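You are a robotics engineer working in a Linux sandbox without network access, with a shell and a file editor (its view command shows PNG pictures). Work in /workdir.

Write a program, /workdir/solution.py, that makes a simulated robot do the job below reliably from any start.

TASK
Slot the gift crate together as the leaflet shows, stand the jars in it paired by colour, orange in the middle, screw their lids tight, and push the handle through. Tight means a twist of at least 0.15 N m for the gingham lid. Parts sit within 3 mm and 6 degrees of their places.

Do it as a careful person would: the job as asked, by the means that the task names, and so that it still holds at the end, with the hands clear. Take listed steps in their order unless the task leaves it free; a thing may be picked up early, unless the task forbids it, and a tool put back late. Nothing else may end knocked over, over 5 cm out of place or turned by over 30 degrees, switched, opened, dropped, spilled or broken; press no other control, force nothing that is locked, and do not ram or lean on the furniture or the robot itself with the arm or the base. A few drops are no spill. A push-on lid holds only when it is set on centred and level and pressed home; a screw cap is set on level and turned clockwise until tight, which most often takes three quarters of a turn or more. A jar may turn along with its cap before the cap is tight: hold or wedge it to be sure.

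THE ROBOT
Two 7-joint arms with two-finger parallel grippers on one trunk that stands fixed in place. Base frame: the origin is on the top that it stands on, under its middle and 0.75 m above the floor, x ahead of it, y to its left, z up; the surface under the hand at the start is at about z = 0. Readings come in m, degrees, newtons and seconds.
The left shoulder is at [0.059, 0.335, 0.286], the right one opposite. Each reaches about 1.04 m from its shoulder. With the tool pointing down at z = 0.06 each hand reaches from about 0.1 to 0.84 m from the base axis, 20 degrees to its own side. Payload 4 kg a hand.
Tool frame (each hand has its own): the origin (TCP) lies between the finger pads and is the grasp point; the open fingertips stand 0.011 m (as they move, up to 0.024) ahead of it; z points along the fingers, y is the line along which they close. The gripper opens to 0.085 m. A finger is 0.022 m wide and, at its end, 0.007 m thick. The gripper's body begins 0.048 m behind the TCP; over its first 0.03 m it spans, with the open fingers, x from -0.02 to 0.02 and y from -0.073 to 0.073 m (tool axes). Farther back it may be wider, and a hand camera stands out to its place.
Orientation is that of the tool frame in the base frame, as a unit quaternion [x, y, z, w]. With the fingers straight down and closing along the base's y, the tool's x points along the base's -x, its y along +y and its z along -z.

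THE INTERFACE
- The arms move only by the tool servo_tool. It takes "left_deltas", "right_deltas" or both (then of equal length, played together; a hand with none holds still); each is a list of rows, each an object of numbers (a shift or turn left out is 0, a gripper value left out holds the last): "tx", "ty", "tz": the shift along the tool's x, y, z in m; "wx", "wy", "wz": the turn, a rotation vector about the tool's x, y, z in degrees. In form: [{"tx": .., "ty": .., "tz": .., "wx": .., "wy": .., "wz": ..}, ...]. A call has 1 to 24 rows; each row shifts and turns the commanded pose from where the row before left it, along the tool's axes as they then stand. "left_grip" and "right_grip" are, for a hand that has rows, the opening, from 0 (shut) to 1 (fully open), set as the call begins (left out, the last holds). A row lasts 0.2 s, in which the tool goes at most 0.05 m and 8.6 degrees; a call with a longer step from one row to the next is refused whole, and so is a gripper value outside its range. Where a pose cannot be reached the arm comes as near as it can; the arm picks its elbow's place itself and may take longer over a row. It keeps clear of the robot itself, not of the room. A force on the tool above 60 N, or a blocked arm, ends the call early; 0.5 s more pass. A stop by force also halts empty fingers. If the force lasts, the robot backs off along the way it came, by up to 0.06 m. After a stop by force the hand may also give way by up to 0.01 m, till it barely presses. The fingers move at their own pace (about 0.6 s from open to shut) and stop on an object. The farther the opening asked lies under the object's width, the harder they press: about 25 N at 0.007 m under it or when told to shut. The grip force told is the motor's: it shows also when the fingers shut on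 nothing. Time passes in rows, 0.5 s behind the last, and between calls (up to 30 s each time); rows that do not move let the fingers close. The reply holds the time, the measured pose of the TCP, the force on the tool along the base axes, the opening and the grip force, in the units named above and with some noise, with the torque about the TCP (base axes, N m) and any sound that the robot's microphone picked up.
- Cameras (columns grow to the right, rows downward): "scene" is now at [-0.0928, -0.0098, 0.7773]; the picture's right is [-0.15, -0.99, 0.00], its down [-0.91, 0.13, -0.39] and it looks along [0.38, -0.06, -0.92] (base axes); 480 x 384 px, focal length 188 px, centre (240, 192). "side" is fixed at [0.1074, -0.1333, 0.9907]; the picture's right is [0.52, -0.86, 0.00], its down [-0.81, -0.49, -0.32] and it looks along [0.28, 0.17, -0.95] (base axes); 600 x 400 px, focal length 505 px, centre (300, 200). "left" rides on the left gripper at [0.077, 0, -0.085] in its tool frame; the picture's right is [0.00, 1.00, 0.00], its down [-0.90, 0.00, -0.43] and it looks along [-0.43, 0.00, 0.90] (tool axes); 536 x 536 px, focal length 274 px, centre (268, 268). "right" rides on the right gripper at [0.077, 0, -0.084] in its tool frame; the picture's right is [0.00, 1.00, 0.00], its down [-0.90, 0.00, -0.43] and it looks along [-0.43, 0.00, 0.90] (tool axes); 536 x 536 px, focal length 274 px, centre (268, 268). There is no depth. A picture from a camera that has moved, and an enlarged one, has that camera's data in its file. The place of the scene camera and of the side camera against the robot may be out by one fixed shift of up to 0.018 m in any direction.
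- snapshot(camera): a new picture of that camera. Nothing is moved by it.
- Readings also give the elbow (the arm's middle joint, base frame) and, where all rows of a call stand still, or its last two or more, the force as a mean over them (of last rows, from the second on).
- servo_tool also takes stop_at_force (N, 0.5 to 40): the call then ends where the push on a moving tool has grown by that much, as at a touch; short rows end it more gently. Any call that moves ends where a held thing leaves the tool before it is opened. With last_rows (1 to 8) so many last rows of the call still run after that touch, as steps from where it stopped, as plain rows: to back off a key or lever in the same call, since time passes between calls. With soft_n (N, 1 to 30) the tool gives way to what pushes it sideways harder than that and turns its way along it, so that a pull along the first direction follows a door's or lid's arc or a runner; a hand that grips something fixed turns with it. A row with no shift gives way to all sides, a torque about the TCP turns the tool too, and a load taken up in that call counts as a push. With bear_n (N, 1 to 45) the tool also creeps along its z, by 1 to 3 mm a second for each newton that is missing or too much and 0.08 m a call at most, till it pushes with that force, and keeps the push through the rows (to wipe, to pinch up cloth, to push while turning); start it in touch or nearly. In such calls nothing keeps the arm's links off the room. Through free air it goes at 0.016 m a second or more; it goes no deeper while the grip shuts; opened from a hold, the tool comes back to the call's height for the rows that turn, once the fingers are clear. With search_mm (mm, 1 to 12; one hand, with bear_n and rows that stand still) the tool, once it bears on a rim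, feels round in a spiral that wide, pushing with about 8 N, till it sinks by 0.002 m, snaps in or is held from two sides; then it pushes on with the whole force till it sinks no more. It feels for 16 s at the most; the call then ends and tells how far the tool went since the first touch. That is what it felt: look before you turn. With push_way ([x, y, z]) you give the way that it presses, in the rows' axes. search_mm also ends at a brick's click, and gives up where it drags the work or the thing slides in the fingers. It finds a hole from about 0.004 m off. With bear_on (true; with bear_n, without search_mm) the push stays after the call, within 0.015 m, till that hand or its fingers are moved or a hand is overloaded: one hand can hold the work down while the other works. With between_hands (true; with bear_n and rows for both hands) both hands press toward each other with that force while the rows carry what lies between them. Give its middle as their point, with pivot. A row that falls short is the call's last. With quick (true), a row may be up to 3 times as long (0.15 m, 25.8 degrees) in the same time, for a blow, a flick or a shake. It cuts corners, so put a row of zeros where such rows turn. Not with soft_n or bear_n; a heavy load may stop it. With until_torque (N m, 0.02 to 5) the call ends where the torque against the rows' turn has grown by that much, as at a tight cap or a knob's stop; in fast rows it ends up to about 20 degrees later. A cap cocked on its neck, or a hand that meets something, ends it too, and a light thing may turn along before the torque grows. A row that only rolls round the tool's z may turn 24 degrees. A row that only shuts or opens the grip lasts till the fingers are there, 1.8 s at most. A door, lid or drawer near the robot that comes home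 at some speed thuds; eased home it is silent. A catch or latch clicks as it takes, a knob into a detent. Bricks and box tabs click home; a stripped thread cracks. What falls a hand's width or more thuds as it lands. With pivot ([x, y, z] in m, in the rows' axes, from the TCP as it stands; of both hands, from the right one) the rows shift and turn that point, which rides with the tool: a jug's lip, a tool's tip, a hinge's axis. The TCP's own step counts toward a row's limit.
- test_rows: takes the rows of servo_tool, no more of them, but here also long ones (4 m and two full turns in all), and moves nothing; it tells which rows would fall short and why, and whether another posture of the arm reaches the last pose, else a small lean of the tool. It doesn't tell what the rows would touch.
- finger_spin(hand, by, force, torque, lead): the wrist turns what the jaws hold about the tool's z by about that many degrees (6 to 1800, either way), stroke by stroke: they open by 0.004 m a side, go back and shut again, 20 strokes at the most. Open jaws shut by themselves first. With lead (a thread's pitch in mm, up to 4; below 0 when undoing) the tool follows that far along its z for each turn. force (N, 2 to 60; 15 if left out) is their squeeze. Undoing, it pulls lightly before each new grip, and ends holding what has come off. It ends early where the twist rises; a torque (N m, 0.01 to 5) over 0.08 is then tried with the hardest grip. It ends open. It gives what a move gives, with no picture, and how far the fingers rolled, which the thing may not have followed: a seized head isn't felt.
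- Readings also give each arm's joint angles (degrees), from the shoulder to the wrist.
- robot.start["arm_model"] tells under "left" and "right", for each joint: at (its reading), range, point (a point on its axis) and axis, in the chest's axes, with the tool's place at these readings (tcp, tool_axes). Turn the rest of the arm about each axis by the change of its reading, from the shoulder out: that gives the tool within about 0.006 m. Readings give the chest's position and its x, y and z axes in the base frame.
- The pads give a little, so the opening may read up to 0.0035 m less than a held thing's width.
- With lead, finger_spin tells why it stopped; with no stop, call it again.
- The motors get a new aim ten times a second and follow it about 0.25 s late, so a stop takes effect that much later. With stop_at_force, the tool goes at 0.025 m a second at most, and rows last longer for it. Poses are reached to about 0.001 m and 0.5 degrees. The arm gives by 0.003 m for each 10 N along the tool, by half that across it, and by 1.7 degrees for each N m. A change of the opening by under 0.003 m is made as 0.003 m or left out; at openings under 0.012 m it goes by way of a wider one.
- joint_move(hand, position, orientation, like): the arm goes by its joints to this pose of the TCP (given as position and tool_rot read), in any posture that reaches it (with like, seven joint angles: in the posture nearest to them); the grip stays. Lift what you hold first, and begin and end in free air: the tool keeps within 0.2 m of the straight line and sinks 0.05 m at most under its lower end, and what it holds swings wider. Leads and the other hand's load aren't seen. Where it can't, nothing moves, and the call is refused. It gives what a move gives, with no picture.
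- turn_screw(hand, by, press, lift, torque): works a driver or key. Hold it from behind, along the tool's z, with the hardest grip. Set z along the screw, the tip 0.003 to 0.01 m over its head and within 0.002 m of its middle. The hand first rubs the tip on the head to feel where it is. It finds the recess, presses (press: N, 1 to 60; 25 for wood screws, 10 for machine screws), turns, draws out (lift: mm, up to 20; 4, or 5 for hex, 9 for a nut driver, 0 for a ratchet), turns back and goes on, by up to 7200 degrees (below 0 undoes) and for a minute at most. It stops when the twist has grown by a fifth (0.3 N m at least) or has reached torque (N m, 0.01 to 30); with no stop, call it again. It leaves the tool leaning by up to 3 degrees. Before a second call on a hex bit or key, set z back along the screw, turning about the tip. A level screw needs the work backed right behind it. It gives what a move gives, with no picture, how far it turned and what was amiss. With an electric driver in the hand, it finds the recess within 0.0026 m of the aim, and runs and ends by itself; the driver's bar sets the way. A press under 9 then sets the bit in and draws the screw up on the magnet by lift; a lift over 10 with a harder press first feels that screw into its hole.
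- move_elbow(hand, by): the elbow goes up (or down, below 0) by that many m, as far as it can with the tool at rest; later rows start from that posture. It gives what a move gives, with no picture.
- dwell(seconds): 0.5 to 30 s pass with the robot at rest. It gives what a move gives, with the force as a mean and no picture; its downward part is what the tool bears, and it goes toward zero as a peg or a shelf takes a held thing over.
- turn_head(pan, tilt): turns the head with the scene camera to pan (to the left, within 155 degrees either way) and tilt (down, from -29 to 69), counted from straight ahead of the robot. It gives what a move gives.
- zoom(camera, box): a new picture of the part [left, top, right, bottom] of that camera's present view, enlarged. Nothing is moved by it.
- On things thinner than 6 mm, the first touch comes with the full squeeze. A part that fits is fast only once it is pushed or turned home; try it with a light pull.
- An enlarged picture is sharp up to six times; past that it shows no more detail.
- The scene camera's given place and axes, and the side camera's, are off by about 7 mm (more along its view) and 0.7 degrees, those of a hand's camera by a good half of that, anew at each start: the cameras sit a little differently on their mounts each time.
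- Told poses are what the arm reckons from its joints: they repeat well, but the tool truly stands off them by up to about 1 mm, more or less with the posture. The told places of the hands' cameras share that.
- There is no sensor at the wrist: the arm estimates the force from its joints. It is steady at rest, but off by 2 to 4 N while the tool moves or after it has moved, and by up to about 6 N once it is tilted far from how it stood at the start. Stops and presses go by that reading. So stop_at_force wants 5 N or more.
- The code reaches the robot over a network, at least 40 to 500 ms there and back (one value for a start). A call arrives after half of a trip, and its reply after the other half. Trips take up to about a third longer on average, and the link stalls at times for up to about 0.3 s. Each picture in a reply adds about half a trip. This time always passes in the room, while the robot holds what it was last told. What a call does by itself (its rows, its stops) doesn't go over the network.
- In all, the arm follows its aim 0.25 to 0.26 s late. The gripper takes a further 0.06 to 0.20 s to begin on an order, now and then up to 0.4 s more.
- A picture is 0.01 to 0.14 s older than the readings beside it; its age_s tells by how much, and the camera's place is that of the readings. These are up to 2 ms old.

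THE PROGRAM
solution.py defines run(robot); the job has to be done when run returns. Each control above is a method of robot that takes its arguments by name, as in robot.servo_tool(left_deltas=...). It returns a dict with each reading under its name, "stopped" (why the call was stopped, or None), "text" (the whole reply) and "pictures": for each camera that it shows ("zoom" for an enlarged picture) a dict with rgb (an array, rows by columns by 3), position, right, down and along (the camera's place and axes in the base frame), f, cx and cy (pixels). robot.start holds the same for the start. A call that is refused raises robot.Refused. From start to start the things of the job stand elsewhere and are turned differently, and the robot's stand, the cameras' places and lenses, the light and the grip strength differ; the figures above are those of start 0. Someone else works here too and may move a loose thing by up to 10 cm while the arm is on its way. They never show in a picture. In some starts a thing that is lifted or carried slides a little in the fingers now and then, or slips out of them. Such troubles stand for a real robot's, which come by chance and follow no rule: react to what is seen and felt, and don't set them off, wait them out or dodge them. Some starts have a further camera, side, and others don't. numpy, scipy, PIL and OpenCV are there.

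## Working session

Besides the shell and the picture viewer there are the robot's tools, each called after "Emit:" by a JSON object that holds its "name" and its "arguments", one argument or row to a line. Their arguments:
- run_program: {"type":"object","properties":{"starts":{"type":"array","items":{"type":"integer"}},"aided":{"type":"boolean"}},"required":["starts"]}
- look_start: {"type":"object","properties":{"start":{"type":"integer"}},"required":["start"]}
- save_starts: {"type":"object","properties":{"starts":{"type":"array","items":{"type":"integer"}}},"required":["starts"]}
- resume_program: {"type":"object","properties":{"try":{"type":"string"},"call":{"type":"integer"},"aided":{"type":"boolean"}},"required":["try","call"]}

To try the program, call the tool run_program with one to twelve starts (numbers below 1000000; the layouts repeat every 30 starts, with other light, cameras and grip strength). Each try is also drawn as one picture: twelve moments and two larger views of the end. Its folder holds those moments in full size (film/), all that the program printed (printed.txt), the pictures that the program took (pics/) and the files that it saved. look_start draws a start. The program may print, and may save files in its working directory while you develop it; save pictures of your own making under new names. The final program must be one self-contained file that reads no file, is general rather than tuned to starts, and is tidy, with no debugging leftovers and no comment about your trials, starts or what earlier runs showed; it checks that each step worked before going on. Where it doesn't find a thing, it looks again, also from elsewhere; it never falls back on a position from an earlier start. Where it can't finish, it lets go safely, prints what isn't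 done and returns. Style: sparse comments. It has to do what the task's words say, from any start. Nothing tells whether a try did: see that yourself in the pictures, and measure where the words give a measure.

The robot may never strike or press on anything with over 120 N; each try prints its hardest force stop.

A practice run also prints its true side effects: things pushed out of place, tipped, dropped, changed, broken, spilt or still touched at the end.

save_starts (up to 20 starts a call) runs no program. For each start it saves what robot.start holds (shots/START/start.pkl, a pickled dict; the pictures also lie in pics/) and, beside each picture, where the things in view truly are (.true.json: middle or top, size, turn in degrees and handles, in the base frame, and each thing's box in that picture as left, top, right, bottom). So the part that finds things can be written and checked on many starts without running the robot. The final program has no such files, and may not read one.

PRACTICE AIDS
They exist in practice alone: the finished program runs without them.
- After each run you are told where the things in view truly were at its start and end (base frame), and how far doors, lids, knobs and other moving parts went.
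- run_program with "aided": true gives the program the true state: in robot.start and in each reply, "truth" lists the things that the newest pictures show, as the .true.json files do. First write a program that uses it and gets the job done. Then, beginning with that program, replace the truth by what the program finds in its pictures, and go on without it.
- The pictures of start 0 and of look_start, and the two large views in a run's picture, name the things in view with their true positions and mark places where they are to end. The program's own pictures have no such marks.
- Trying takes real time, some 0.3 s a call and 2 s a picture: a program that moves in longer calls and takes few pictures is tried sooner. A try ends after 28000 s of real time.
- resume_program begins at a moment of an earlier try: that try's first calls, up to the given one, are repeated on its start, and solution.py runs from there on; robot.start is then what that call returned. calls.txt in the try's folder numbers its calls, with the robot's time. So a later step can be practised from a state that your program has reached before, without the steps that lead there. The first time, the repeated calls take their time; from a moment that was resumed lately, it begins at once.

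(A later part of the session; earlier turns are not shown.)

```bash
cd /workdir && cat src/d_arm.py
```

```text
# ---------------------------------------------------------------- arms

class Arm:
    """One arm with its camera. A stance is the tool's x, y, z, its yaw (unwrapped) and its lean about the base's x and y."""

    def __init__(self, robot, name):
        self.robot, self.name = robot, name
        self.side = 1 if name == 'left' else -1
        self.shoulder = np.array([0.059, 0.335 * self.side, 0.286])
        self.park = np.array([0.47, 0.43 * self.side, 0.33, 110 * self.side, 0, 0])
        self.mount, self.other, self.looks, self.asked = Mount(), None, 0, 0.085
        self.held = self.grasp = self.in_hand = None
        self.read(robot.start)
        self.stance = self.measured(heading(self.tool[:3, 3] - self.shoulder) + self.side * (160 - self.joints[6]))
        self.camera = inverse(self.tool) @ camera_pose(robot.start['pictures'][name])

    def read(self, reply):
        self.opening, self.twist = reply[self.name + '_opening'], reply[self.name + '_torque'][2]
        self.joints = np.array(reply[self.name + '_joint angles'])
        self.stands_at(pose(reply[self.name + '_position'], Rotation.from_quat(reply[self.name + '_tool_rot']).as_matrix()))

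    def stands_at(self, tool):
        self.tool = tool
        if self.held:
            self.held.T = tool @ self.in_hand

    def measured(self, yaw):
        return np.r_[self.tool[:3, 3], angles_of(self.tool[:3, :3], yaw)]

    def parked(self):
        return np.abs(self.stance[:3] - self.park[:3]).max() < 0.01

    def wound_up(self):
        """True when the elbow has passed over the shoulder and left the first joint turned the wrong way round."""
        return self.joints[1] < 0 and abs(self.joints[0]) > 100

    def unwind(self):
        """From the parking place, stand the upper arm upright and turn the shoulder's joints back."""
        self.attempt(np.r_[self.shoulder[:2] + [0.32, 0], 0.3, self.park[3:]])
        self.raise_elbow()
        turn, like = Rotation.from_matrix(facing(*self.stance[3:])).as_quat(), self.joints * [0, 0, 0, 1, 0, 1, 1]
        trace('unwind', self.name, self.joints)  # dbg
        with suppress(self.robot.Refused):
            self.read(self.robot.joint_move(hand=self.name, position=self.stance[:3].tolist(), orientation=turn.tolist(), like=like.tolist()))
        trace('unwound', self.name, self.joints)  # dbg

    def raise_elbow(self):
        self.read(self.robot.move_elbow(hand=self.name, by=0.2))

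    def holds(self):
        return self.held is not None and abs(self.opening - self.grasp.width) < 4 * MM

    def yaw_room(self, stance):
        """Degrees left to the nearer end of the wrist's range."""
        return 155 - abs(self.side * (stance[3] - heading(stance[:3] - self.shoulder)) - 160)

    def wrist(self, stance):
        """Where the wrist is, seen from the shoulder."""
        return stance[:3] - 0.31 * facing(*stance[3:])[:, 2] - self.shoulder

    def cramped(self, stance):
        """True where the elbow is at its limit, or so nearly over the shoulder that the joints there may swing round."""
        wrist = self.wrist(stance)
        span = np.linalg.norm(wrist)
        return span < 0.255 or angle_between(wrist, UP) - np.degrees(np.arccos(min((span ** 2 + 0.0786) / (0.842 * span), 1))) < 7

    def eased(self, stance):
        """A stance moved out from the shoulder till the arm has room."""
        while self.cramped(stance):
            stance = stance + np.r_[unit(self.wrist(stance)[:2]) * 0.005, 0, 0, 0, 0]
        return stance

    def reaches(self, stance, margin=0.012):
        wrist = self.wrist(stance)
        return (self.yaw_room(stance) >= 0 and np.hypot(*wrist[:2]) > 0.18 + margin and 0.255 + margin < np.linalg.norm(wrist) < 0.7
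                and np.hypot(*(stance[:2] - self.other.shoulder[:2])) > 0.2 + 3 * margin)

    def stance_for(self, T):
        return np.r_[T[:3, 3], angles_of(T[:3, :3], heading(T[:3, 3] - self.shoulder) + self.side * 160)]

    def aim(self, target, distance, yaw, pitch=0.0, high=15.0):
        """The stance that shows the target so many degrees above the picture's middle."""
        R = rot('z', yaw) @ rot('y', pitch) @ DOWN
        camera = pose(R=R) @ self.camera
        return self.stance_for(pose(target - camera[:3, :3] @ rot('x', high)[:, 2] * distance - camera[:3, 3], R))

    def arc(self, start, goal):
        """Stances from start to goal on a curve round the shoulder, a row apart."""
        a, b = ([np.hypot(*(s[:2] - self.shoulder[:2])), heading(s[:3] - self.shoulder), *s[2:]] for s in (start, goal))
        count = max(np.linalg.norm(goal[:3] - start[:3]) / 0.03, np.abs(goal[3:] - start[3:]).sum() / 8)
        return [np.r_[self.shoulder[:2] + s[0] * rot('z', s[1])[:2, 0], s[2:]] for s in np.linspace(a, b, int(count) + 2)[1:]]

    def line(self, goals, step, turn):
        """Stances from the present one through the goals, no farther apart than a step and a turn."""
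        path = [self.stance]
        for goal in goals:
            change = goal - path[-1]
            count = int(np.ceil(max(np.linalg.norm(change[:3]) / step, np.abs(change[3:]).sum() / turn, 1)))
            path += list(np.linspace(path[-1], goal, count + 1)[1:])
        return path

    def rows(self, goals, step, turn):
        path = self.line(goals, step, turn)
        steps = [inverse(frame_of(a)) @ frame_of(b) for a, b in zip(path, path[1:])]
        return path, [dict(zip(('tx', 'ty', 'tz', 'wx', 'wy', 'wz'), map(float, [*T[:3, 3], *np.degrees(spin_of(T[:3, :3]))])))
                      for T in steps]

    def can_follow(self, goals):
        try:
            reply = self.robot.test_rows(**{self.name + '_deltas': self.rows(goals[::-1 - len(goals) // 12][::-1], 0.3, 60)[1]})
        except self.robot.Refused:
            return False
        trace('test', self.name, reply['text'][:300]) if 'fall short' in reply['text'] else 0  # dbg
        return 'fall short' not in reply['text']

    def attempt(self, *goals, opening=None, step=0.04, turn=8.4, **options):
        """Go through the stances in straight lines; a repeated stance is a pause. Returns why it ended early, or None."""
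        path, rows = self.rows(goals or [self.stance], step, turn)
        if opening is not None:
            self.asked, options[self.name + '_grip'] = opening, float(np.clip(opening / 0.085, 0, 1))
        for first in range(0, len(rows), 24):
            reply = self.robot.servo_tool(**{self.name + '_deltas': rows[first:first + 24]}, **options)
            self.read(reply)
            why = reply['stopped'] or ('out of reach' if 'out of reach' in reply['text'] else None)
            heard(reply, why)  # dbg
            if why:
                part = path[first:first + 25]
                line = np.vstack([np.linspace(a, b, 20) for a, b in zip(part, part[1:])])
                nearest = min(line, key=lambda stance: np.hypot(*np.multiply(apart(frame_of(stance), self.tool), (1, MM))))
                self.stance = nearest if "row's line" in why else self.measured(nearest[3])
                return why
        self.stance = path[-1]
        drift(self, path, options)  # dbg
        if not close_to(frame_of(self.stance), self.tool, 4.5 * MM, 2) and not self.held:
            trace('off', self.name, apart(frame_of(self.stance), self.tool))  # dbg
            self.stance = self.measured(self.stance[3])
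        return None

    def move(self, *goals, **options):
        self.check(self.attempt(*goals, **options))

    def check(self, why):
        if why:
            raise Trouble(f'the {self.name} arm was stopped: {why}')
        if self.held and not self.holds():
            raise Trouble(f'the {self.held.model.name} slipped out')

    def feel(self, *goals, force=7.0):
        """Go slowly till something is touched; True if so."""
        why = self.attempt(*goals, goals[-1], step=0.005, turn=3, stop_at_force=force)
        self.check(None)
        return why is not None

    def backed(self, distance, stance=None):
        """A stance drawn back along the fingers."""
        stance = self.stance if stance is None else stance
        return stance - np.r_[facing(*stance[3:])[:, 2] * distance, 0, 0, 0]

    def shut(self):
        self.move(self.stance, self.stance, opening=0)

    def let_go(self, opening):
        self.held = None
        self.move(self.stance, self.stance, opening=opening)

    def look(self, free=True):
        """Take a picture. Its camera pose also tells where the tool stands, and in free air where it was sent."""
        reply = self.robot.snapshot(camera=self.name)
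        picture = reply['pictures'][self.name]
        if free:
            self.looks += 1
            change = inverse(self.tool @ self.camera) @ camera_pose(picture)
            self.camera = self.camera @ pose(change[:3, 3] / self.looks, spin(spin_of(change[:3, :3]) / self.looks))
        self.stands_at(camera_pose(picture) @ inverse(self.camera))
        if free:
            self.stance = (self.stance + self.measured(self.stance[3])) / 2
        view = View(picture, self.mount, self.tool, self.opening, [(hand(self.other.opening), self.other.tool)])
        looked(self, view, reply)  # dbg
        return view
```

```bash
cd /workdir && sed -n 1,400p src/f_job.py
```

```text
# ---------------------------------------------------------------- the job

class Step:
    """A part's seat in the crate's frame and the way there: offsets x, y, z in mm and a yaw. The first is for looking."""

    def __init__(self, name, model, place, yaw=0, via=(), jam=None):
        self.name, self.model, self.via, self.jam = name, model, np.array(via, float), jam
        self.seat = pose(np.multiply(place, MM), rot('z', yaw))
        self.thing, self.turned, self.stalls, self.done = None, 0.0, 0, False


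def leaflet_steps():
    cells = [(x, y, jam) for y, jam in ((56, 'cherry'), (0, 'apricot'), (-56, 'grape')) for x in (28, -28)]
    return [*(Step('end', END, (0, y, 73), 0, [(0, 0, 28, 0)]) for y in (-84, 84)),
            *(Step('side', SIDE, (x, 0, 40), 90, [(0, 0, 50, 0)]) for x in (-56, 56)),
            Step('long divider', LONG, (0, 0, 36), 90, [(0, 0, 52, 35), (0, 0, 42, 22), (0, 0, 6, 20), (0, 0, 6, 0)]),
            *(Step('short divider', SHORT, (0, y, 36), 0, [(0, 0, 50, 0)]) for y in (-28, 28)),
            *(Step(jam + ' jar', JAR, (x, y, 47), 0, [(0, -y / 5, 64, 0), (0, 0, 58, 0)], jam) for x, y, jam in cells),
            *(Step(jam + ' lid', LID, (x, y, 73.5), 0, [(0, -y / 5, 35, 0), (0, 0, 14, 0)]) for x, y, jam in cells),
            Step('handle', HANDLE, (0, 0, 121))]


class Strokes:
    """A hand that turns a lid on its jar, stroke by stroke between two yaws, and follows the lid by its checks."""

    def __init__(self, room, arm, step, low, high):
        self.room, self.arm, self.step, self.lid, self.low, self.high = room, arm, step, step.thing, low, high

    def above(self, yaw, rise):
        return np.r_[self.lid.place + UP * (tip_reach(LID_WIDTH) + rise), yaw, 0, 0]

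    def rise(self, angle):
        """How the lid moves along the thread when it turns anticlockwise by an angle."""
        turned = self.step.turned
        return UP * LEAD / 360 * (min(turned, THREAD) - min(turned - angle, THREAD)) * (not self.step.stalls)

    def follow(self, expected):
        """See how far the lid has turned."""
        view, near = self.arm.look(free=False), self.room.nearby(LID, self.lid.T, [self.lid])
        angle = weave(view, self.lid.T @ pose(R=rot('z', expected)), near)
        if angle is None or not -3.5 * MM < self.arm.opening - LID_WIDTH < 2 * MM:
            raise Trouble('the lid is not between the fingers')
        went = expected + angle
        self.lid.seat = shifted(self.lid.seat, self.rise(went), rot('z', went))
        self.lid.T, self.step.turned = self.room.frame @ self.lid.seat, self.step.turned - went
        return went

    def take_hold(self, yaw):
        self.arm.move(self.above(yaw, 0.045), self.above(yaw, 0.02), step=0.02, opening=LID_WIDTH + 0.009)
        if self.arm.feel(self.above(yaw, 0)) and self.arm.tool[2, 3] > self.above(yaw, 1 * MM)[2]:
            raise Trouble('the fingers do not get round the lid')
        self.arm.shut()

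    def leave(self):
        self.arm.let_go(LID_RELEASE)
        self.arm.move(*[self.arm.backed(0.045)] * 3, step=0.02)

    def stroke(self, by):
        """Turn anticlockwise by so many degrees at most. Returns how far the fingers and the lid went."""
        arm = self.arm
        first, last = (self.low, self.high) if by > 0 else (self.high, self.low)
        if abs(last - arm.stance[3]) < min(abs(by), 6):
            arm.let_go(LID_RELEASE)
            arm.move(*[np.r_[arm.stance[:3], first, 0, 0]] * 2)
            arm.shut()
        by = np.sign(by) * min(abs(by), abs(last - arm.stance[3]))
        arm.move(*[arm.stance + np.r_[self.rise(by), by, 0, 0]] * 3, turn=5)
        went = self.follow(by / 2)
        trace('stroke', by, went, self.step.turned, arm.opening, 'twist', arm.twist); compare('stroke', self.lid)  # dbg
        return by, went

    def turn(self, by):
        for _ in range(12):
            by -= self.stroke(by)[1]
            if abs(by) < 2:
                return

    def twist(self):
        """The twist on the lid, measured as what the reading loses when the fingers open."""
        holding = self.arm.twist
        self.arm.let_go(LID_RELEASE)
        twist = holding - self.arm.twist
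        trace('twist', twist)  # dbg
        self.arm.shut()
        return twist

    def screw(self):
        """Turn clockwise, near the end in short turns, till the twist is well over what counts as tight."""
        step, lag, firmest = self.step, 0.0, 0.0
        for _ in range(45):
            moved, went = self.stroke(-7 if lag else -max(THREAD + 19 - step.turned, 7))
            lag = lag + went - moved if went - moved > 2.5 else 0.0
            if lag > 4 or step.turned > THREAD + 22:
                firmest = max(firmest, self.twist())
            if firmest > TIGHT + 0.08 or lag > 24:
                break
        else:
            raise Trouble('the lid does not get tight')
        if step.turned < THREAD - 30:
            self.turn(step.turned + 30)
            self.arm.move(self.arm.backed(5 * MM), step=0.005)
            self.arm.feel(self.arm.backed(-7 * MM), force=5.5)
            step.turned, self.lid.seat[2, 3] = 0.0, step.seat[2, 3]
            raise Trouble('the lid was cocked on its neck')
        if firmest < TIGHT + 0.02:
            raise Trouble('the fingers slip before the lid is tight')
        step.stalls += 1


class Threading:
    """A hand that holds the handle by one end and feeds it through both holes, while the other hand sights its tip."""

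    def __init__(self, job, arm, seat):
        self.job, self.room, self.arm, self.handle, self.seat = job, job.room, arm, arm.held, seat
        self.tip = np.array([0, 0, -np.sign(arm.grasp.G[2, 3]) * HANDLE.height / 2])
        self.way = unit(seat[:3, :3] @ self.tip)
        self.near, self.far = sorted((step.thing for step in job.steps if step.model is END), key=lambda end: end.seat[:3, 3] @ self.way)

    def stance(self, short, rise=0.0):
        return self.arm.stance_for(self.room.frame @ shifted(self.seat, UP * rise - self.way * short) @ inverse(self.arm.in_hand))

    def depth(self, end):
        """How far the tip is past the face by which it enters an end."""
        return (apply(self.handle.T, self.tip) - end.place) @ self.room.frame[:3, :3] @ self.way + END.thickness / 2

    def ahead(self, distance):
        return self.arm.stance + np.r_[unit(self.handle.T[:3, :3] @ self.tip) * distance, 0, 0, 0]

    def hole_in(self, view, end):
        T, score = best_fit(END, end.T, [view], (3, 3, 3, 2, 0.5, 0.5), self.room.others(end), end.T[:3, :3], 0.7)
        trace('end', score, (apply(T, END.hole) - apply(end.T, END.hole)) * 1000)  # dbg
        if score < 0.45:
            raise Trouble('the crate\'s end is not to be seen')
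        return apply(T, END.hole)

    def watch(self, end, turn=0):
        """Bring the free hand over an end, on the side of it that is nearer or, with a turn, on the other."""
        free = self.arm.other
        yaws = sorted(heading(self.room.frame[:3, 0]) + np.array([0, 180]), key=lambda yaw: abs(wrap(yaw - free.stance[3] - turn)))
        return self.job.view_of(free, apply(end.T, END.hole), yaws, 0.19, -5, -8)

    def sight(self, end):
        """Note how the handle lies against this end's hole, as seen from both sides."""
        views = []
        for turn in (0, 180):
            view = self.watch(end, turn)
            view.move(pose(apply(end.T, END.hole) - self.hole_in(view, end)))
            views.append(view)
        before = self.handle.T
        T, score = best_fit(HANDLE, before, views, (2, 2, 3, 1.6, 1.6, 0), self.room.others(self.handle), before[:3, :3], 0.7)
        trace('tip', score, (apply(T, self.tip) - apply(before, self.tip)) * 1000); compare('handle', Thing(HANDLE, T))  # dbg
        if score < 0.4:
            raise Trouble('the handle is not to be seen')
        self.handle.T, self.arm.in_hand = T, inverse(self.arm.tool) @ T

    def aim_at(self, end):
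        """Set the tip before the hole; for the far one by swinging the handle about the near one."""
        for _ in range(4):
            self.sight(end)
            tip, pivot, hole = apply(self.handle.T, self.tip), apply(self.near.T, END.hole), apply(end.T, END.hole)
            if end is self.near:
                goal, miss = self.stance(0.18), np.cross(hole - tip, self.room.frame[:3, 1])
            else:
                turn = np.cross(unit(tip - pivot), unit(hole - pivot))
                goal = self.arm.stance_for(pose(pivot, spin(turn)) @ pose(-pivot) @ frame_of(self.ahead(-3.5 * MM - self.depth(end))))
                miss = turn * 0.16
            self.arm.move(goal, goal, goal, step=0.005)
            trace('miss', miss * 1000, self.depth(end))  # dbg
            if np.linalg.norm(miss) < 1 * MM:
                return

    def enter(self, end):
        """Push the tip through an end. If it catches, the force rises or the end gives way."""
        for _ in range(4):
            self.aim_at(end)
            before = self.hole_in(self.arm.other.look(), end)
            caught = self.arm.feel(self.ahead(8 * MM - self.depth(end)), force=6)
            view = self.arm.other.look()
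            self.job.find_crate(view)
            pushed = np.linalg.norm(self.hole_in(view, end) - before)
            trace('entered', caught, pushed, self.depth(end)); compare('entered', self.handle)  # dbg
            if not caught and pushed < 3 * MM:
                return
            self.arm.move(self.ahead(-8 * MM - self.depth(end)), step=0.005)
        raise Trouble('the handle catches')

    def pass_holes(self):
        self.job.find_crate(self.watch(self.near))
        self.enter(self.near)
        self.watch(self.far)
        if self.arm.feel(self.ahead(-8 * MM - self.depth(self.far)), force=10):
            raise Trouble('the handle sticks')
        self.enter(self.far)
        self.job.park(self.arm.other)

    def draw_out(self):
        free = self.arm.other
        free.attempt(free.backed(0.06))
        if self.arm.holds():
            self.arm.attempt(self.ahead(-max(self.depth(self.near) + 0.02, 0)), step=0.01)
        self.job.park(free)


class Job:
    def __init__(self, robot):
        self.robot = robot
        self.arms = left, right = Arm(robot, 'left'), Arm(robot, 'right')
        left.other, right.other = right, left
        self.steps, self.room, self.failures, self.lost = leaflet_steps(), None, [], None

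    def work(self):
        if not restore(self):  # dbg
            self.get_bearings()  # dedent
        for step in self.steps:
            if step.done: continue  # dbg
            checkpoint(self, step)  # dbg
            self.carry_out(step)
        checkpoint(self, None)  # dbg
        self.inspect()

    # Moving about

    def clearance(self, arm, stance, opening=None, but=()):
        tool = frame_of(stance)
        moving = [(hand(arm.opening if opening is None else opening), tool)]
        moving += [(arm.held.model, tool @ arm.in_hand)] if arm.held and arm.held not in but else []
        around = self.room.others(arm.held, *but) + [(thing.model, thing.T) for thing in self.room.fixtures]
        around.append((hand(arm.other.opening), arm.other.tool))
        return min(gap(*one, *other, 0.02) for one in moving for other in around)

    def travel(self, arm, goal, opening=None):
        """Go to a stance, by way of the parking place if the arm has to be unwound."""
        why = None if arm.wound_up() else arm.attempt(*self.route(arm, goal, opening), opening=opening)
        if arm.wound_up():
            arm.attempt(*self.route(arm, arm.park, opening), opening=opening)
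            arm.unwind()
            why = arm.attempt(*self.route(arm, goal, opening))
        if why == 'out of reach':
            arm.raise_elbow()
            why = arm.attempt(*self.route(arm, goal, opening))
        arm.check(why)

    def route(self, arm, goal, opening):
        """The way to a stance, as high up as it takes to pass everything."""
        start, widest = arm.stance, max(arm.opening, opening or 0)

        def through(stances):
            stances = arm.line(stances, 0.04, 8.4)[1:-1]
            return arm.line([*(arm.eased(stance) if min(np.abs(stance - end)[:3].max() for end in (start, goal)) > 0.02 else stance
                               for stance in stances), goal], 0.04, 8.4)[1:]

        path = through(arm.arc(start, goal))
        if self.room:
            need = max(0.9 * min(self.clearance(arm, stance, widest) for stance in (start, goal)), 6 * MM)
            for height in np.arange(max(start[2], goal[2]), 0.42, 0.025):
                if all(self.clearance(arm, stance, widest) > need for stance in path):
                    break
                up, over = (np.r_[stance[:2], height, stance[3:]] for stance in (start, goal))
                path = through([up, up, *arm.arc(up, over), over, goal])
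        return [*path, goal]

    def park(self, arm):
        if not arm.parked():
            self.travel(arm, arm.park)

    def hover(self, arm, goal, opening):
        """The nearest free stance from which the hand can go straight to the goal."""
        stances = [arm.backed(distance, goal) for distance in np.arange(0.06, 0.2, 0.015)]
        return next((stance for stance in stances if self.clearance(arm, stance, opening) > 0.012), stances[-1])

    def vantage(self, arm, target, yaws, distance=0.2, pitch=0, high=15):
        for lean, extra in ((0, 0), (0, 0.04), (20, 0), (0, 0.08), (-15, 0.04), (20, 0.08), (0, 0.14), (35, 0.08)):
            for yaw in yaws:
                stance = arm.aim(target, distance + extra, yaw, pitch + lean, high)
                if arm.reaches(stance) and not arm.cramped(stance) and (not self.room or self.clearance(arm, stance) > 0.018):
                    return stance
        return None

    def view_of(self, arm, target, yaws, distance=0.2, pitch=0, high=15):
        stance = self.vantage(arm, target, yaws, distance, pitch, high)
        if stance is None:
            raise Trouble('no place to look from')
        self.travel(arm, stance)
        return arm.look()

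    # Looking round

    def get_bearings(self):
        for arm in self.arms:
            self.travel(arm, arm.park, 0.085)
        views, base = [], self.spot_base()
        for arm in self.arms:
            self.park(arm.other)
            own = []
            for turn in (0, 35):
                for yaw, pitch, beside in ((10, 0, -0.09), (10, 0, 0.09), (90, 0, 0), (170, 15, 0.09), (170, -15, -0.09), (250, 0, 0)):
                    yaw = arm.side * (yaw - turn)
                    own.append(self.view_of(arm, base[:3, 3] + rot('z', yaw)[:, 1] * beside * arm.side, [yaw], 0.28, pitch))
                found, score = calibrate(own, base)
                trace('calibrated', arm.name, score, found[:3, 3], arm.mount.error[:3, 3])  # dbg
                if score > 0.7:
                    break
                base = self.spot_base(arm)
            else:
                raise Trouble(f'the {arm.name} camera could not be calibrated')
            base = found
            views += own + self.scan(arm, base[:3, 3], 0)
        self.room = Room(views, base)
        self.take_stock(views)

    def spot_base(self, arm=None):
        arm = arm or self.arms[0]
        for x, y, yaw in ((0.32, 0, 90), (0.32, 0, 180), (0.42, 0.1, 10), (0.3, -0.1, 140)):
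            view = self.view_of(arm, np.array([x, y, MAT]), [arm.side * yaw], 0.34)
            base, score = find_base(view, (x, y), (0.25, 0.25))
            if score > 0.65:
                return base
        raise Trouble('the crate\'s base is not to be seen')

    def scan(self, arm, middle, turn):
        """Pictures of this arm's half of the table."""
        sights = ((0.19, 0.08, 200, 0), (0.16, 0.25, 180, 10), (-0.04, 0.27, 180, -5), (0.08, 0.27, 90, 10), (0.02, 0.3, 20, -10))
        views = []
        for x, y, yaw, pitch in sights:
            stance = arm.eased(arm.aim(np.array([middle[0] + x, middle[1] + y * arm.side, MAT]), 0.34, (yaw + turn) * arm.side, pitch))
            if arm.reaches(stance):
                self.travel(arm, stance, 0.085)
                views.append(arm.look())
        return views

    def take_stock(self, views):
        for model in (END, SIDE, HANDLE, LONG, SHORT, JAR, LID):
            missing = sum(step.model is model for step in self.steps) - sum(thing.model is model for thing in self.room.things)
            if missing:
                self.room.things += self.room.search(model, views, missing)
        trace('stock', [(t.model.name, t.jam, t.place.round(3), round(t.score, 2)) for t in self.room.things if t.seat is None])  # dbg

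    def look_about(self, place, turn):
        """Pictures of a place from several sides."""
        arm = self.arms[int(place[1] < 0)]
        self.park(arm.other)
        target = np.r_[place[:2], MAT]
        stances = [self.vantage(arm, target, [arm.side * (yaw + turn)], 0.28) for yaw in (30, 120, 210)]
        views = []
        for stance in (stance for stance in stances if stance is not None):
            self.travel(arm, stance, 0.085)
            views.append(arm.look())
        return views

    def find(self, step):
        """The loose things that suit a step; looks for them if none is known."""
        if self.lost is not None:
            place, self.lost = self.lost, None
            self.take_stock(self.look_about(place, 0))
        for turn in (0, 45, -45, None):
            loose = [thing for thing in self.room.things if thing.model is step.model and thing.jam == step.jam and thing.seat is None]
            if loose:
                return loose
            if turn is None:
                raise Trouble(f'no {step.name} is to be found')
            views = self.look_about(self.room.frame[:3, 3], turn)
            for arm in self.arms:
                self.park(arm.other)
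                views += self.scan(arm, self.room.frame[:3, 3], turn)
            self.take_stock(views)

    def find_crate(self, view):
        if not self.room.track_crate([view]):
            raise Trouble('the crate is not where it was')

    # Taking

    def goals(self, step):
        if step.model is HANDLE:
            return [self.room.frame @ step.seat @ pose([0, -way * 0.011, 0], rot('z', -90 * way) @ rot('y', -90)) @ pose(R=turn)
                    for way in (1, -1) for turn in (np.eye(3), rot('x', 180))]
        return [self.room.frame @ step.seat @ pose(R=turn) for turn in step.model.turns]

    def plan(self, step, thing, views=(), before=None):
        for _ in range(6):
            arm, grasp = Planner(self.room, thing, self.goals(step), views, self.failures, before).choose(self.arms)
            self.park(arm.other)
            goal = arm.stance_for(thing.T @ grasp.G)
            hover = self.hover(arm, goal, grasp.entry)
            if arm.can_follow([*self.route(arm, hover, grasp.entry), goal]):
                return arm, grasp, hover
            self.failures.append((arm, frame_of(goal)))
        raise Trouble(f'the {step.name} is out of reach')

    def fetch(self, step, attempt):
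        """Take a part for this step, looking at it closely first."""
        thing = min(self.find(step), key=lambda thing: thing.score < 0.62)
        arm, grasp, hover = self.plan(step, thing)
        views = []
        for _ in range(7):
            if not views or views[-1].mount is not arm.mount:
                views = [self.view_of(arm, thing.place, hover[3] + np.r_[np.roll([70, -70, 110, -110, 35, -35], -attempt), 0])]
            elif len(views) > 1 and close_to(frame_of(hover), frame_of(arm.stance), 0.02, 16):
```

```bash
cd /workdir && sed -n 400,800p src/f_job.py
```

```text
            elif len(views) > 1 and close_to(frame_of(hover), frame_of(arm.stance), 0.02, 16):
                break
            else:
                self.travel(arm, hover, grasp.entry)
                views.append(arm.look())
            before = thing.T
            if not self.room.track(thing, views[-3:]):
                self.lost = thing.place
                raise Trouble(f'the {step.name} is not where it was')
            compare('seen', thing)  # dbg
            if not close_to(before, thing.T, 0.012, 180):
                views = views[-1:]
            self.check_neighbours(thing, views)
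            arm, grasp, hover = self.plan(step, thing, views, (arm, frame_of(hover)))
        else:
            raise Trouble(f'the {step.name} was not seen well enough')
        self.travel(arm, hover, grasp.entry)
        self.grip(arm, thing, grasp)
        arm.move(arm.backed(0.03), step=0.01)
        arm.move(self.hover(arm, arm.backed(-0.03), grasp.width))
        return arm

    def check_neighbours(self, thing, views):
        for other in list(self.room.things):
            if other.seat is None and other is not thing and np.linalg.norm(other.place - thing.place) < 0.16:
                if views[-1].sees(apply(other.T, other.model.corners), self.room.others(other)).mean() > 0.85 and len(views) == 1:
                    if not self.room.track(other, views):
                        trace('lost neighbour', other.model.name, other.place)  # dbg

    def grip(self, arm, thing, grasp):
        """Come in along the fingers and shut them on the thing."""
        goal, start = arm.stance_for(thing.T @ grasp.G), arm.stance
        blocked = arm.feel(goal) and np.linalg.norm(arm.tool[:3, 3] - goal[:3]) > 1.5 * MM
        if not blocked:
            in_hand = inverse(grasp.G)
            in_hand[[0, 2], 3] = (inverse(arm.tool) @ thing.T)[[0, 2], 3]
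            arm.shut()
            trace('grip', thing.model.name, arm.opening, grasp.width)  # dbg
            if -3.5 * MM < arm.opening - grasp.width < 2 * MM:
                arm.held, arm.grasp, arm.in_hand = thing, grasp, in_hand
                return
            arm.let_go(grasp.entry)
        self.failures.append((arm, frame_of(goal)))
        arm.move(start, step=0.015)
        raise Trouble(f'the {thing.model.name} was not gripped')

    def check_grip(self, arm, view):
        """See how the thing sits in the fingers. Returns False if it may have slid and this camera can't tell how."""
        thing = arm.held
        compare('held before', thing)  # dbg
        free, axes = (3, 0.7, 2, 0.4, 5, 6 if thing.model in (JAR, LID) else 0.4), view.tool[:3, :3]
        if thing.model is LID:
            T, score = fit_checks(thing.T, [view], free, axes=axes, turns=[0])
        else:
            T, score = best_fit(thing.model, thing.T, [view], free, axes=axes, enough=0.6)
        compare('held %.2f' % score, Thing(thing.model, T))  # dbg
        kept = close_to(T, thing.T, 3 * MM, 5 if thing.model is JAR else 3)
        if score > 0.45 and (thing.model is LID or not kept):
            arm.in_hand, thing.T = inverse(view.tool) @ T, T
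        return thing.model is LID or kept and score > 0.3

    def side_vantage(self, arm):
        """The free stance from which the other hand sees most of the held thing's face, or None."""
        thing, free = arm.held, arm.other
        points, around = apply(thing.T, thing.model.corners), self.room.others(thing) + [(hand(arm.opening), arm.tool)]

        def merit(stance):
            eye = apply(frame_of(stance), free.camera[:3, 3])
            hidden = np.any([model.hides(apply(inverse(T), points), apply(inverse(T), eye), 0) for model, T in around], axis=0)
            return (1 - hidden.mean()) * abs(unit(eye - thing.place) @ arm.tool[:3, 1]) * min(free.yaw_room(stance) / 20, 1)

        stances = [free.aim(thing.place - UP * 0.015, distance, free.side * yaw, pitch, 6)
                   for yaw in range(210, 271, 15) for distance, pitch in ((0.28, -37), (0.28, -45), (0.33, -41))]
        return next((stance for stance in sorted(stances, key=merit, reverse=True) if free.reaches(stance) and not free.cramped(stance)
                     and self.clearance(free, stance) > 0.019 and free.can_follow(self.route(free, stance, None))), None)

    def sight(self, arm, own):
        """Have the free hand look at the held thing from the side, and note how it has slid in the fingers."""
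        thing, free, stance = arm.held, arm.other, self.side_vantage(arm)
        trace('side vantage', stance)  # dbg
        if stance is None:
            return
        with suppress(Trouble):
            self.travel(free, stance)
            view = free.look()
            frame = self.room.fit_crate([view])
            if frame is not None:
                view.move(self.room.frame @ inverse(frame))
            play = (4, 0.7, 4, 0.6, 5, 6 if thing.model is JAR else 0.6)
            T, score = max((best_fit(thing.model, shifted(thing.T, -UP * slid * MM), [own, view], play, self.room.others(thing),
                                     arm.tool[:3, :3], 0.6) for slid in (0, 6, 12, 18)), key=lambda found: found[1])
            compare('sighted %.2f' % score, Thing(thing.model, T))  # dbg
            if score > 0.5:
                arm.in_hand, thing.T = inverse(own.tool) @ T, T
        self.park(free)

    def hand_over(self, giver, planner):
        thing, taker, first = giver.held, giver.other, inverse(giver.in_hand)
        second = planner.partner(giver, giver.grasp, first)[1]
        if second is None:
            raise Trouble(f'the {thing.model.name} can not be brought upright')
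        middle, across = unit(first[:3, 2] + second.G[:3, 2]), unit(first[:3, 2] - second.G[:3, 2]) * giver.side
        R = np.array([np.cross(across, middle), -across, -middle])
        T = pose([0.42, 0, 0.24] - R @ (first[:3, 3] + second.G[:3, 3]) / 2, R)
        self.travel(giver, giver.stance_for(T @ first))
        views = []
        for distance in (0.1, 0.06):
            stance = taker.backed(distance, taker.stance_for(thing.T @ second.G))
            if not views:
                stance = taker.aim(thing.place, 0.19, stance[3] - 25 * taker.side)
                stance = stance if self.clearance(taker, stance) > 0.015 else taker.backed(0.06, stance)
            self.travel(taker, stance, second.entry)
            views.append(taker.look())
            seen = self.room.measure(thing.model, thing.T, views, [thing], 0.72)
            compare('offered %.2f' % seen.score, seen)  # dbg
            if seen.score > 0.5:
                giver.in_hand, thing.T = inverse(giver.tool) @ seen.T, seen.T
        taker.move(taker.backed(0.055, taker.stance_for(thing.T @ second.G)))
        self.grip(taker, thing, second)
        giver.let_go(giver.grasp.release)
        giver.move(giver.backed(0.08), step=0.015)
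        self.park(giver)
        return taker

    def put_down(self, arm):
        """Set what the hand holds on a free spot of the table."""
        if arm.held:
            low = arm.stance[2] - apply(arm.held.T, arm.held.model.corners)[:, 2].min() + MAT + 0.03
            spots = [np.r_[x, arm.side * y, low, arm.stance[3:]] for x in np.arange(0.3, 0.52, 0.04) for y in np.arange(0.12, 0.36, 0.04)]
            others = self.room.others(arm.held)
            self.park(arm.other)
            self.travel(arm, max(spots, key=lambda spot: arm.reaches(spot) * min(
                model.distance(apply(inverse(T), [[*spot[:2], 0.02]]))[0] for model, T in others)))
            arm.feel(arm.stance - np.r_[UP * 0.045, 0, 0, 0])
            arm.let_go(arm.grasp.entry)
            arm.move(self.hover(arm, arm.stance, arm.opening), step=0.02)

    # Putting in

    def carry_out(self, step):
        self.failures = []
        for attempt in range(7):
            try:
                if attempt:
                    self.regroup(attempt)
                if step.thing is None:
                    arm = next((arm for arm in self.arms if arm.held), None) or self.fetch(step, attempt)
                    (self.thread_handle if step.model is HANDLE else self.fit_part)(arm, step)
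                if step.model is LID:
                    self.tighten(step)
                elif step.model is HANDLE:
                    self.centre_handle(step)
                step.done = True
                return
            except (Trouble, self.robot.Refused) as trouble:
                print(f'{step.name}: {trouble}')
                trace('TROUBLE', trouble)  # dbg
                self.rise()
        raise Trouble(f'the {step.name} would not go in')

    def rise(self):
        """After a mishap: draw both hands up, and forget a thing that has left the fingers."""
        for arm in self.arms:
            if arm.held and not arm.holds():
                self.lost = arm.held.place
                self.room.things.remove(arm.held)
                arm.held = None
            if arm.stance[2] < 0.25:
                if not arm.held:
                    arm.attempt(arm.stance, arm.stance, opening=max(arm.asked, arm.opening + 6 * MM * (arm.asked == 0)))
                arm.attempt(arm.backed(0.05), step=0.015)
                arm.attempt(np.r_[arm.stance[:2], max(arm.stance[2], 0.25), arm.stance[3:]], step=0.025)

    def regroup(self, attempt):
        """Have a free hand find the crate again from high up."""
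        arm = min(self.arms, key=lambda arm: (arm.held is not None, arm.parked()))
        self.park(arm.other)
        self.find_crate(self.view_of(arm, self.room.frame[:3, 3], arm.side * (np.array([40, 90, 0]) + 30 * attempt), 0.36, high=5))
        if arm.other.held:
            self.park(arm)

    def fit_part(self, arm, step):
        """Put the held thing in its seat, let go and check it."""
        thing = arm.held
        planner = Planner(self.room, thing, self.goals(step))
        if planner.placing(arm, arm.grasp, True, inverse(arm.in_hand))[1] is None:
            arm = self.hand_over(arm, planner)
        goal = planner.placing(arm, arm.grasp, True, inverse(arm.in_hand))[1]
        if goal is None:
            raise Trouble(f'no room for the hand at the {step.name}\'s seat')
        seat = inverse(self.room.frame) @ goal
        self.lower(arm, step, seat)
        arm.let_go(arm.grasp.release)
        arm.move(self.hover(arm, arm.stance, arm.opening), step=0.02)
        if not self.sits_in(arm, thing, seat):
            raise Trouble(f'the {step.name} is not in its place')
        self.adopt(step, thing)

    def adopt(self, step, thing):
        """Note that a thing is now part of the crate."""
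        step.thing = thing
        if step.model is LID:
            step.turned = -wrap(heading(self.jar_under(step).seat[:3, 0]), 90)
        self.room.seat(thing, thing.T if step.model in (JAR, LID) else self.room.frame @ step.seat, step.seat[2, 3])

    def lower(self, arm, step, seat):
        """Bring the held thing over its seat, look, and set it in; where it catches, look again and try beside."""
        def stance(offset):
            return arm.stance_for(self.room.frame @ shifted(seat, offset[:3] * MM, rot('z', offset[3])) @ inverse(arm.in_hand))

        def look(rise, doubt=False):
            self.travel(arm, stance(step.via[0] + [0, 0, rise, 0]))
            view = arm.look()
            doubt |= not self.check_grip(arm, view)
            self.find_crate(view)
            if doubt:
                self.sight(arm, view)
            return view

        for attempt, (x, y) in enumerate(((0, 0), (0, 0), (1.5, 0), (-1.5, 0), (0, 1.5), (0, -1.5))):
            if step.model is LID:
                view = look(55)
                look(0)
                self.room.locate_jar(self.jar_under(step), [view], 3, 0)
                compare('jar', self.jar_under(step))  # dbg
                step.seat[:2, 3] = seat[:2, 3] = self.jar_under(step).seat[:2, 3]
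            else:
                look(30, attempt > 0 or step.model is not JAR)
                look(0)
            path = [stance(offset + [x, y, 0, 0]) for offset in step.via]
            arm.move(path[0], path[0], step=0.01)
            arm.feel(*path[1:], stance(np.array([x, y, -2.5, 0])), force=5.5 if step.model is LID else 8)
            short = arm.held.place[2] - (self.room.frame @ seat)[2, 3]
            trace('lowered', x, y, short); compare('lowered', arm.held)  # dbg
            if short < {LID: 2.5, JAR: 9}.get(step.model, 4) * MM:
                return
            arm.move(*[s for s in path[::-1] if s[2] > arm.stance[2]] or [path[0]], step=0.01)
        raise Trouble(f'the {arm.held.model.name} catches')

    def sits_in(self, arm, thing, seat):
        """Measure a part that was let go: a plate from two sides, and any part from more if that leaves doubt."""
        arm.move(arm.stance)
        views = [arm.look()]
        for turn in (70, 110, None):
            self.find_crate(views[-1])
            if len(views) > 1 or not isinstance(thing.model, Plate):
                seen = self.room.measure_seated(thing, views)
                compare('placed %.2f' % seen.score, seen)  # dbg
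                if seen.score > 0.5 and close_to(seen.T, self.room.frame @ seat, *{JAR: (4 * MM, 12), LID: (5 * MM, 12)}.get(thing.model, (3 * MM, 6))):
                    thing.T = seen.T
                    return True
            if turn:
                views.append(self.view_of(arm, thing.place, arm.stance[3] + np.array([turn, -turn, 180 - turn, turn - 180]), pitch=8))
        thing.T = self.room.measure(thing.model, thing.T, views, [thing], 0.72).T
        return False

    # Lids

    def jar_under(self, step):
        return min((s.thing for s in self.steps if s.model is JAR), key=lambda jar: np.linalg.norm(jar.seat[:2, 3] - step.seat[:2, 3]))

    def stroke_range(self, arm, lid, jar):
        """The widest yaws between which the open hand can sweep round a lid with the lid in view."""
        place, top = lid.place + UP * (tip_reach(LID_WIDTH) - 1 * MM), lid.place + UP * LID.height / 2
        around = self.room.nearby(LID, lid.T, [lid, jar], 0.1)

        def fits(yaw):
            tool = pose(place, facing(yaw))
            eye = apply(tool, arm.camera[:3, 3])
            return arm.reaches(np.r_[place, yaw, 0, 0], 0) and all(
                gap(hand(LID_RELEASE), tool, model, T, 1 * MM) > 0.3 * MM
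                and not model.hides(apply(inverse(T), [top]), apply(inverse(T), eye), 2 * MM)[0] for model, T in around)

        yaws = heading(place - arm.shoulder) + arm.side * 160 + np.arange(-150, 151, 3)
        spans = np.flatnonzero(np.diff(np.r_[0, [fits(yaw) for yaw in yaws], 0])).reshape(-1, 2)
        trace('spans', arm.name, [(yaws[a].round(), yaws[b - 1].round()) for a, b in spans])  # dbg
        if not len(spans):
            return 0.0, 0.0
        first, last = max(spans, key=lambda span: min(span[1] - span[0], 23) - abs(span.mean() - 50) / 100)
        middle, half = (yaws[first] + yaws[last - 1]) / 2, min((yaws[last - 1] - yaws[first]) / 2 - 2, 31)
        return middle - half, middle + half

    def view_lid(self, arm, step):
        """Look at a lid on its jar. Returns by how many degrees the jar stands askew in its cell."""
        lid, jar, view = step.thing, self.jar_under(step), arm.look()
        self.find_crate(view)
        seen = self.room.measure_lid(lid, [view])
        compare('lid on %.2f' % seen.score, seen)  # dbg
        if seen.score > 0.6:
            step.turned -= wrap(heading(seen.T[:3, 0]) - heading(lid.T[:3, 0]))
            self.room.seat(lid, seen.T, lid.seat[2, 3])
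        self.room.seat(jar, pose(lid.place, jar.T[:3, :3]), jar.seat[2, 3])
        self.room.locate_jar(jar, [view], 1, 24)
        compare('jar skew %.1f threaded %.1f' % (wrap(heading(jar.seat[:3, 0]), 90), step.turned + wrap(heading(jar.seat[:3, 0]), 90)), jar)  # dbg
        return wrap(heading(jar.seat[:3, 0]), 90)

    def tighten(self, step):
        """Screw a lid tight, which wedges its jar in the cell, and then turn the jar square again."""
        ranges = {arm: self.stroke_range(arm, step.thing, self.jar_under(step)) for arm in self.arms}
        arm = max(self.arms, key=lambda arm: np.ptp(ranges[arm]) + 12 * (not arm.parked()))
        if np.ptp(ranges[arm]) < 18:
            raise Trouble('no room to turn the lid')
        self.park(arm.other)
        strokes = Strokes(self.room, arm, step, *ranges[arm])
        self.travel(arm, strokes.above(strokes.high, 0.045), LID_WIDTH + 0.009)
        for _ in range(5):
            skew = self.view_lid(arm, step)
            if step.stalls < 1 + (step.turned + skew < THREAD - 5):
                strokes.take_hold(strokes.high)
                strokes.screw()
                skew = np.clip(THREAD - 1 - step.turned, -36, -15)
            elif abs(skew) > 4:
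                strokes.take_hold(strokes.high if skew > 0 else strokes.low)
            else:
                return
            strokes.turn(-skew)
            strokes.leave()
        raise Trouble('the jar does not stand square')

    # Handle

    def thread_handle(self, arm, step):
        goal = Planner(self.room, arm.held, self.goals(step)).placing(arm, arm.grasp, True, inverse(arm.in_hand))[1]
        if goal is None:
            raise Trouble('no room to push the handle in')
        threading = Threading(self, arm, inverse(self.room.frame) @ goal)
        self.travel(arm, threading.stance(0.2, 0.05))
        self.check_grip(arm, arm.look())
        self.travel(arm, threading.stance(0.188))
        try:
            threading.pass_holes()
        except Trouble:
            threading.draw_out()
            raise
        step.thing, arm.held.seat = arm.held, threading.seat
        arm.let_go(arm.grasp.entry)
        arm.move(self.hover(arm, arm.stance, arm.opening), step=0.02)

    def centre_handle(self, step):
        """Slide the handle, by the end that stands out, till it stands out alike at both ends."""
        handle = step.thing
        arm = next((arm for arm in self.arms if not arm.parked()), self.arms[1])
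        self.park(arm.other)
        for _ in range(5):
            yaw = heading(self.room.frame[:3, 0])
            view = self.view_of(arm, (self.room.frame @ step.seat)[:3, 3], [yaw, yaw + 180], 0.2, -10, 5)
            self.find_crate(view)
            ends = self.room.nearby(HANDLE, handle.T, [handle])
            T, score = best_fit(HANDLE, handle.T, [view], (1, 1, 4, 0.5, 0.5, 0), ends, handle.T[:3, :3], 0.85)
            compare('handle in %.2f' % score, Thing(HANDLE, T))  # dbg
            if score < 0.5:
                raise Trouble('the handle is not seen in its holes')
            offset = handle.seat[1, 3] = apply(inverse(self.room.frame), T[:3, 3])[1]
            if abs(offset) < 1.2 * MM:
                return
            side = np.sign(offset) if abs(offset) > 4 * MM else arm.side
            if side != arm.side:
                self.park(arm)
                arm = arm.other
                self.find_crate(self.view_of(arm, handle.place, [yaw, yaw + 180], 0.2, -10, 5))
            start, goal = (arm.stance_for(self.room.frame @ step.seat @ pose([0, side * 0.1025 + y, tip_reach(0.012) - 0.009], facing(90 * side)))
                           for y in (side * max(side * offset, 0), side * max(-side * offset, 0)))
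            self.travel(arm, arm.backed(0.05, start), 0.026)
            if not arm.feel(start):
                arm.shut()
                arm.feel(goal, force=10)
                handle.seat[1, 3] = 0
            arm.let_go(0.026)
            arm.move(arm.backed(0.05), step=0.02)
        raise Trouble('the handle does not stay in the middle')

    # The end

    def inspect(self):
        views = self.look_about(self.room.frame[:3, 3], 0)
        self.room.track_crate(views)
        for step in self.steps:
            seen = self.room.measure(step.model, step.thing.T, views, [step.thing])
            compare('final %.2f' % seen.score, seen)  # dbg

    def withdraw(self):
        """Put down what is held and take both hands away."""
        for arm in self.arms:
            for act in (self.put_down, self.park):
                with suppress(Trouble, self.robot.Refused):
                    act(arm)


def run(robot):
    job = Job(robot)
    try:
        job.work()
    except (Trouble, robot.Refused) as trouble:
        print('Stopped:', trouble)
    job.withdraw()
    left = [step.name for step in job.steps if not step.done]
    print('Not done: ' + ', '.join(left) if left else 'The crate is packed.')
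    finish(job)  # dbg
```

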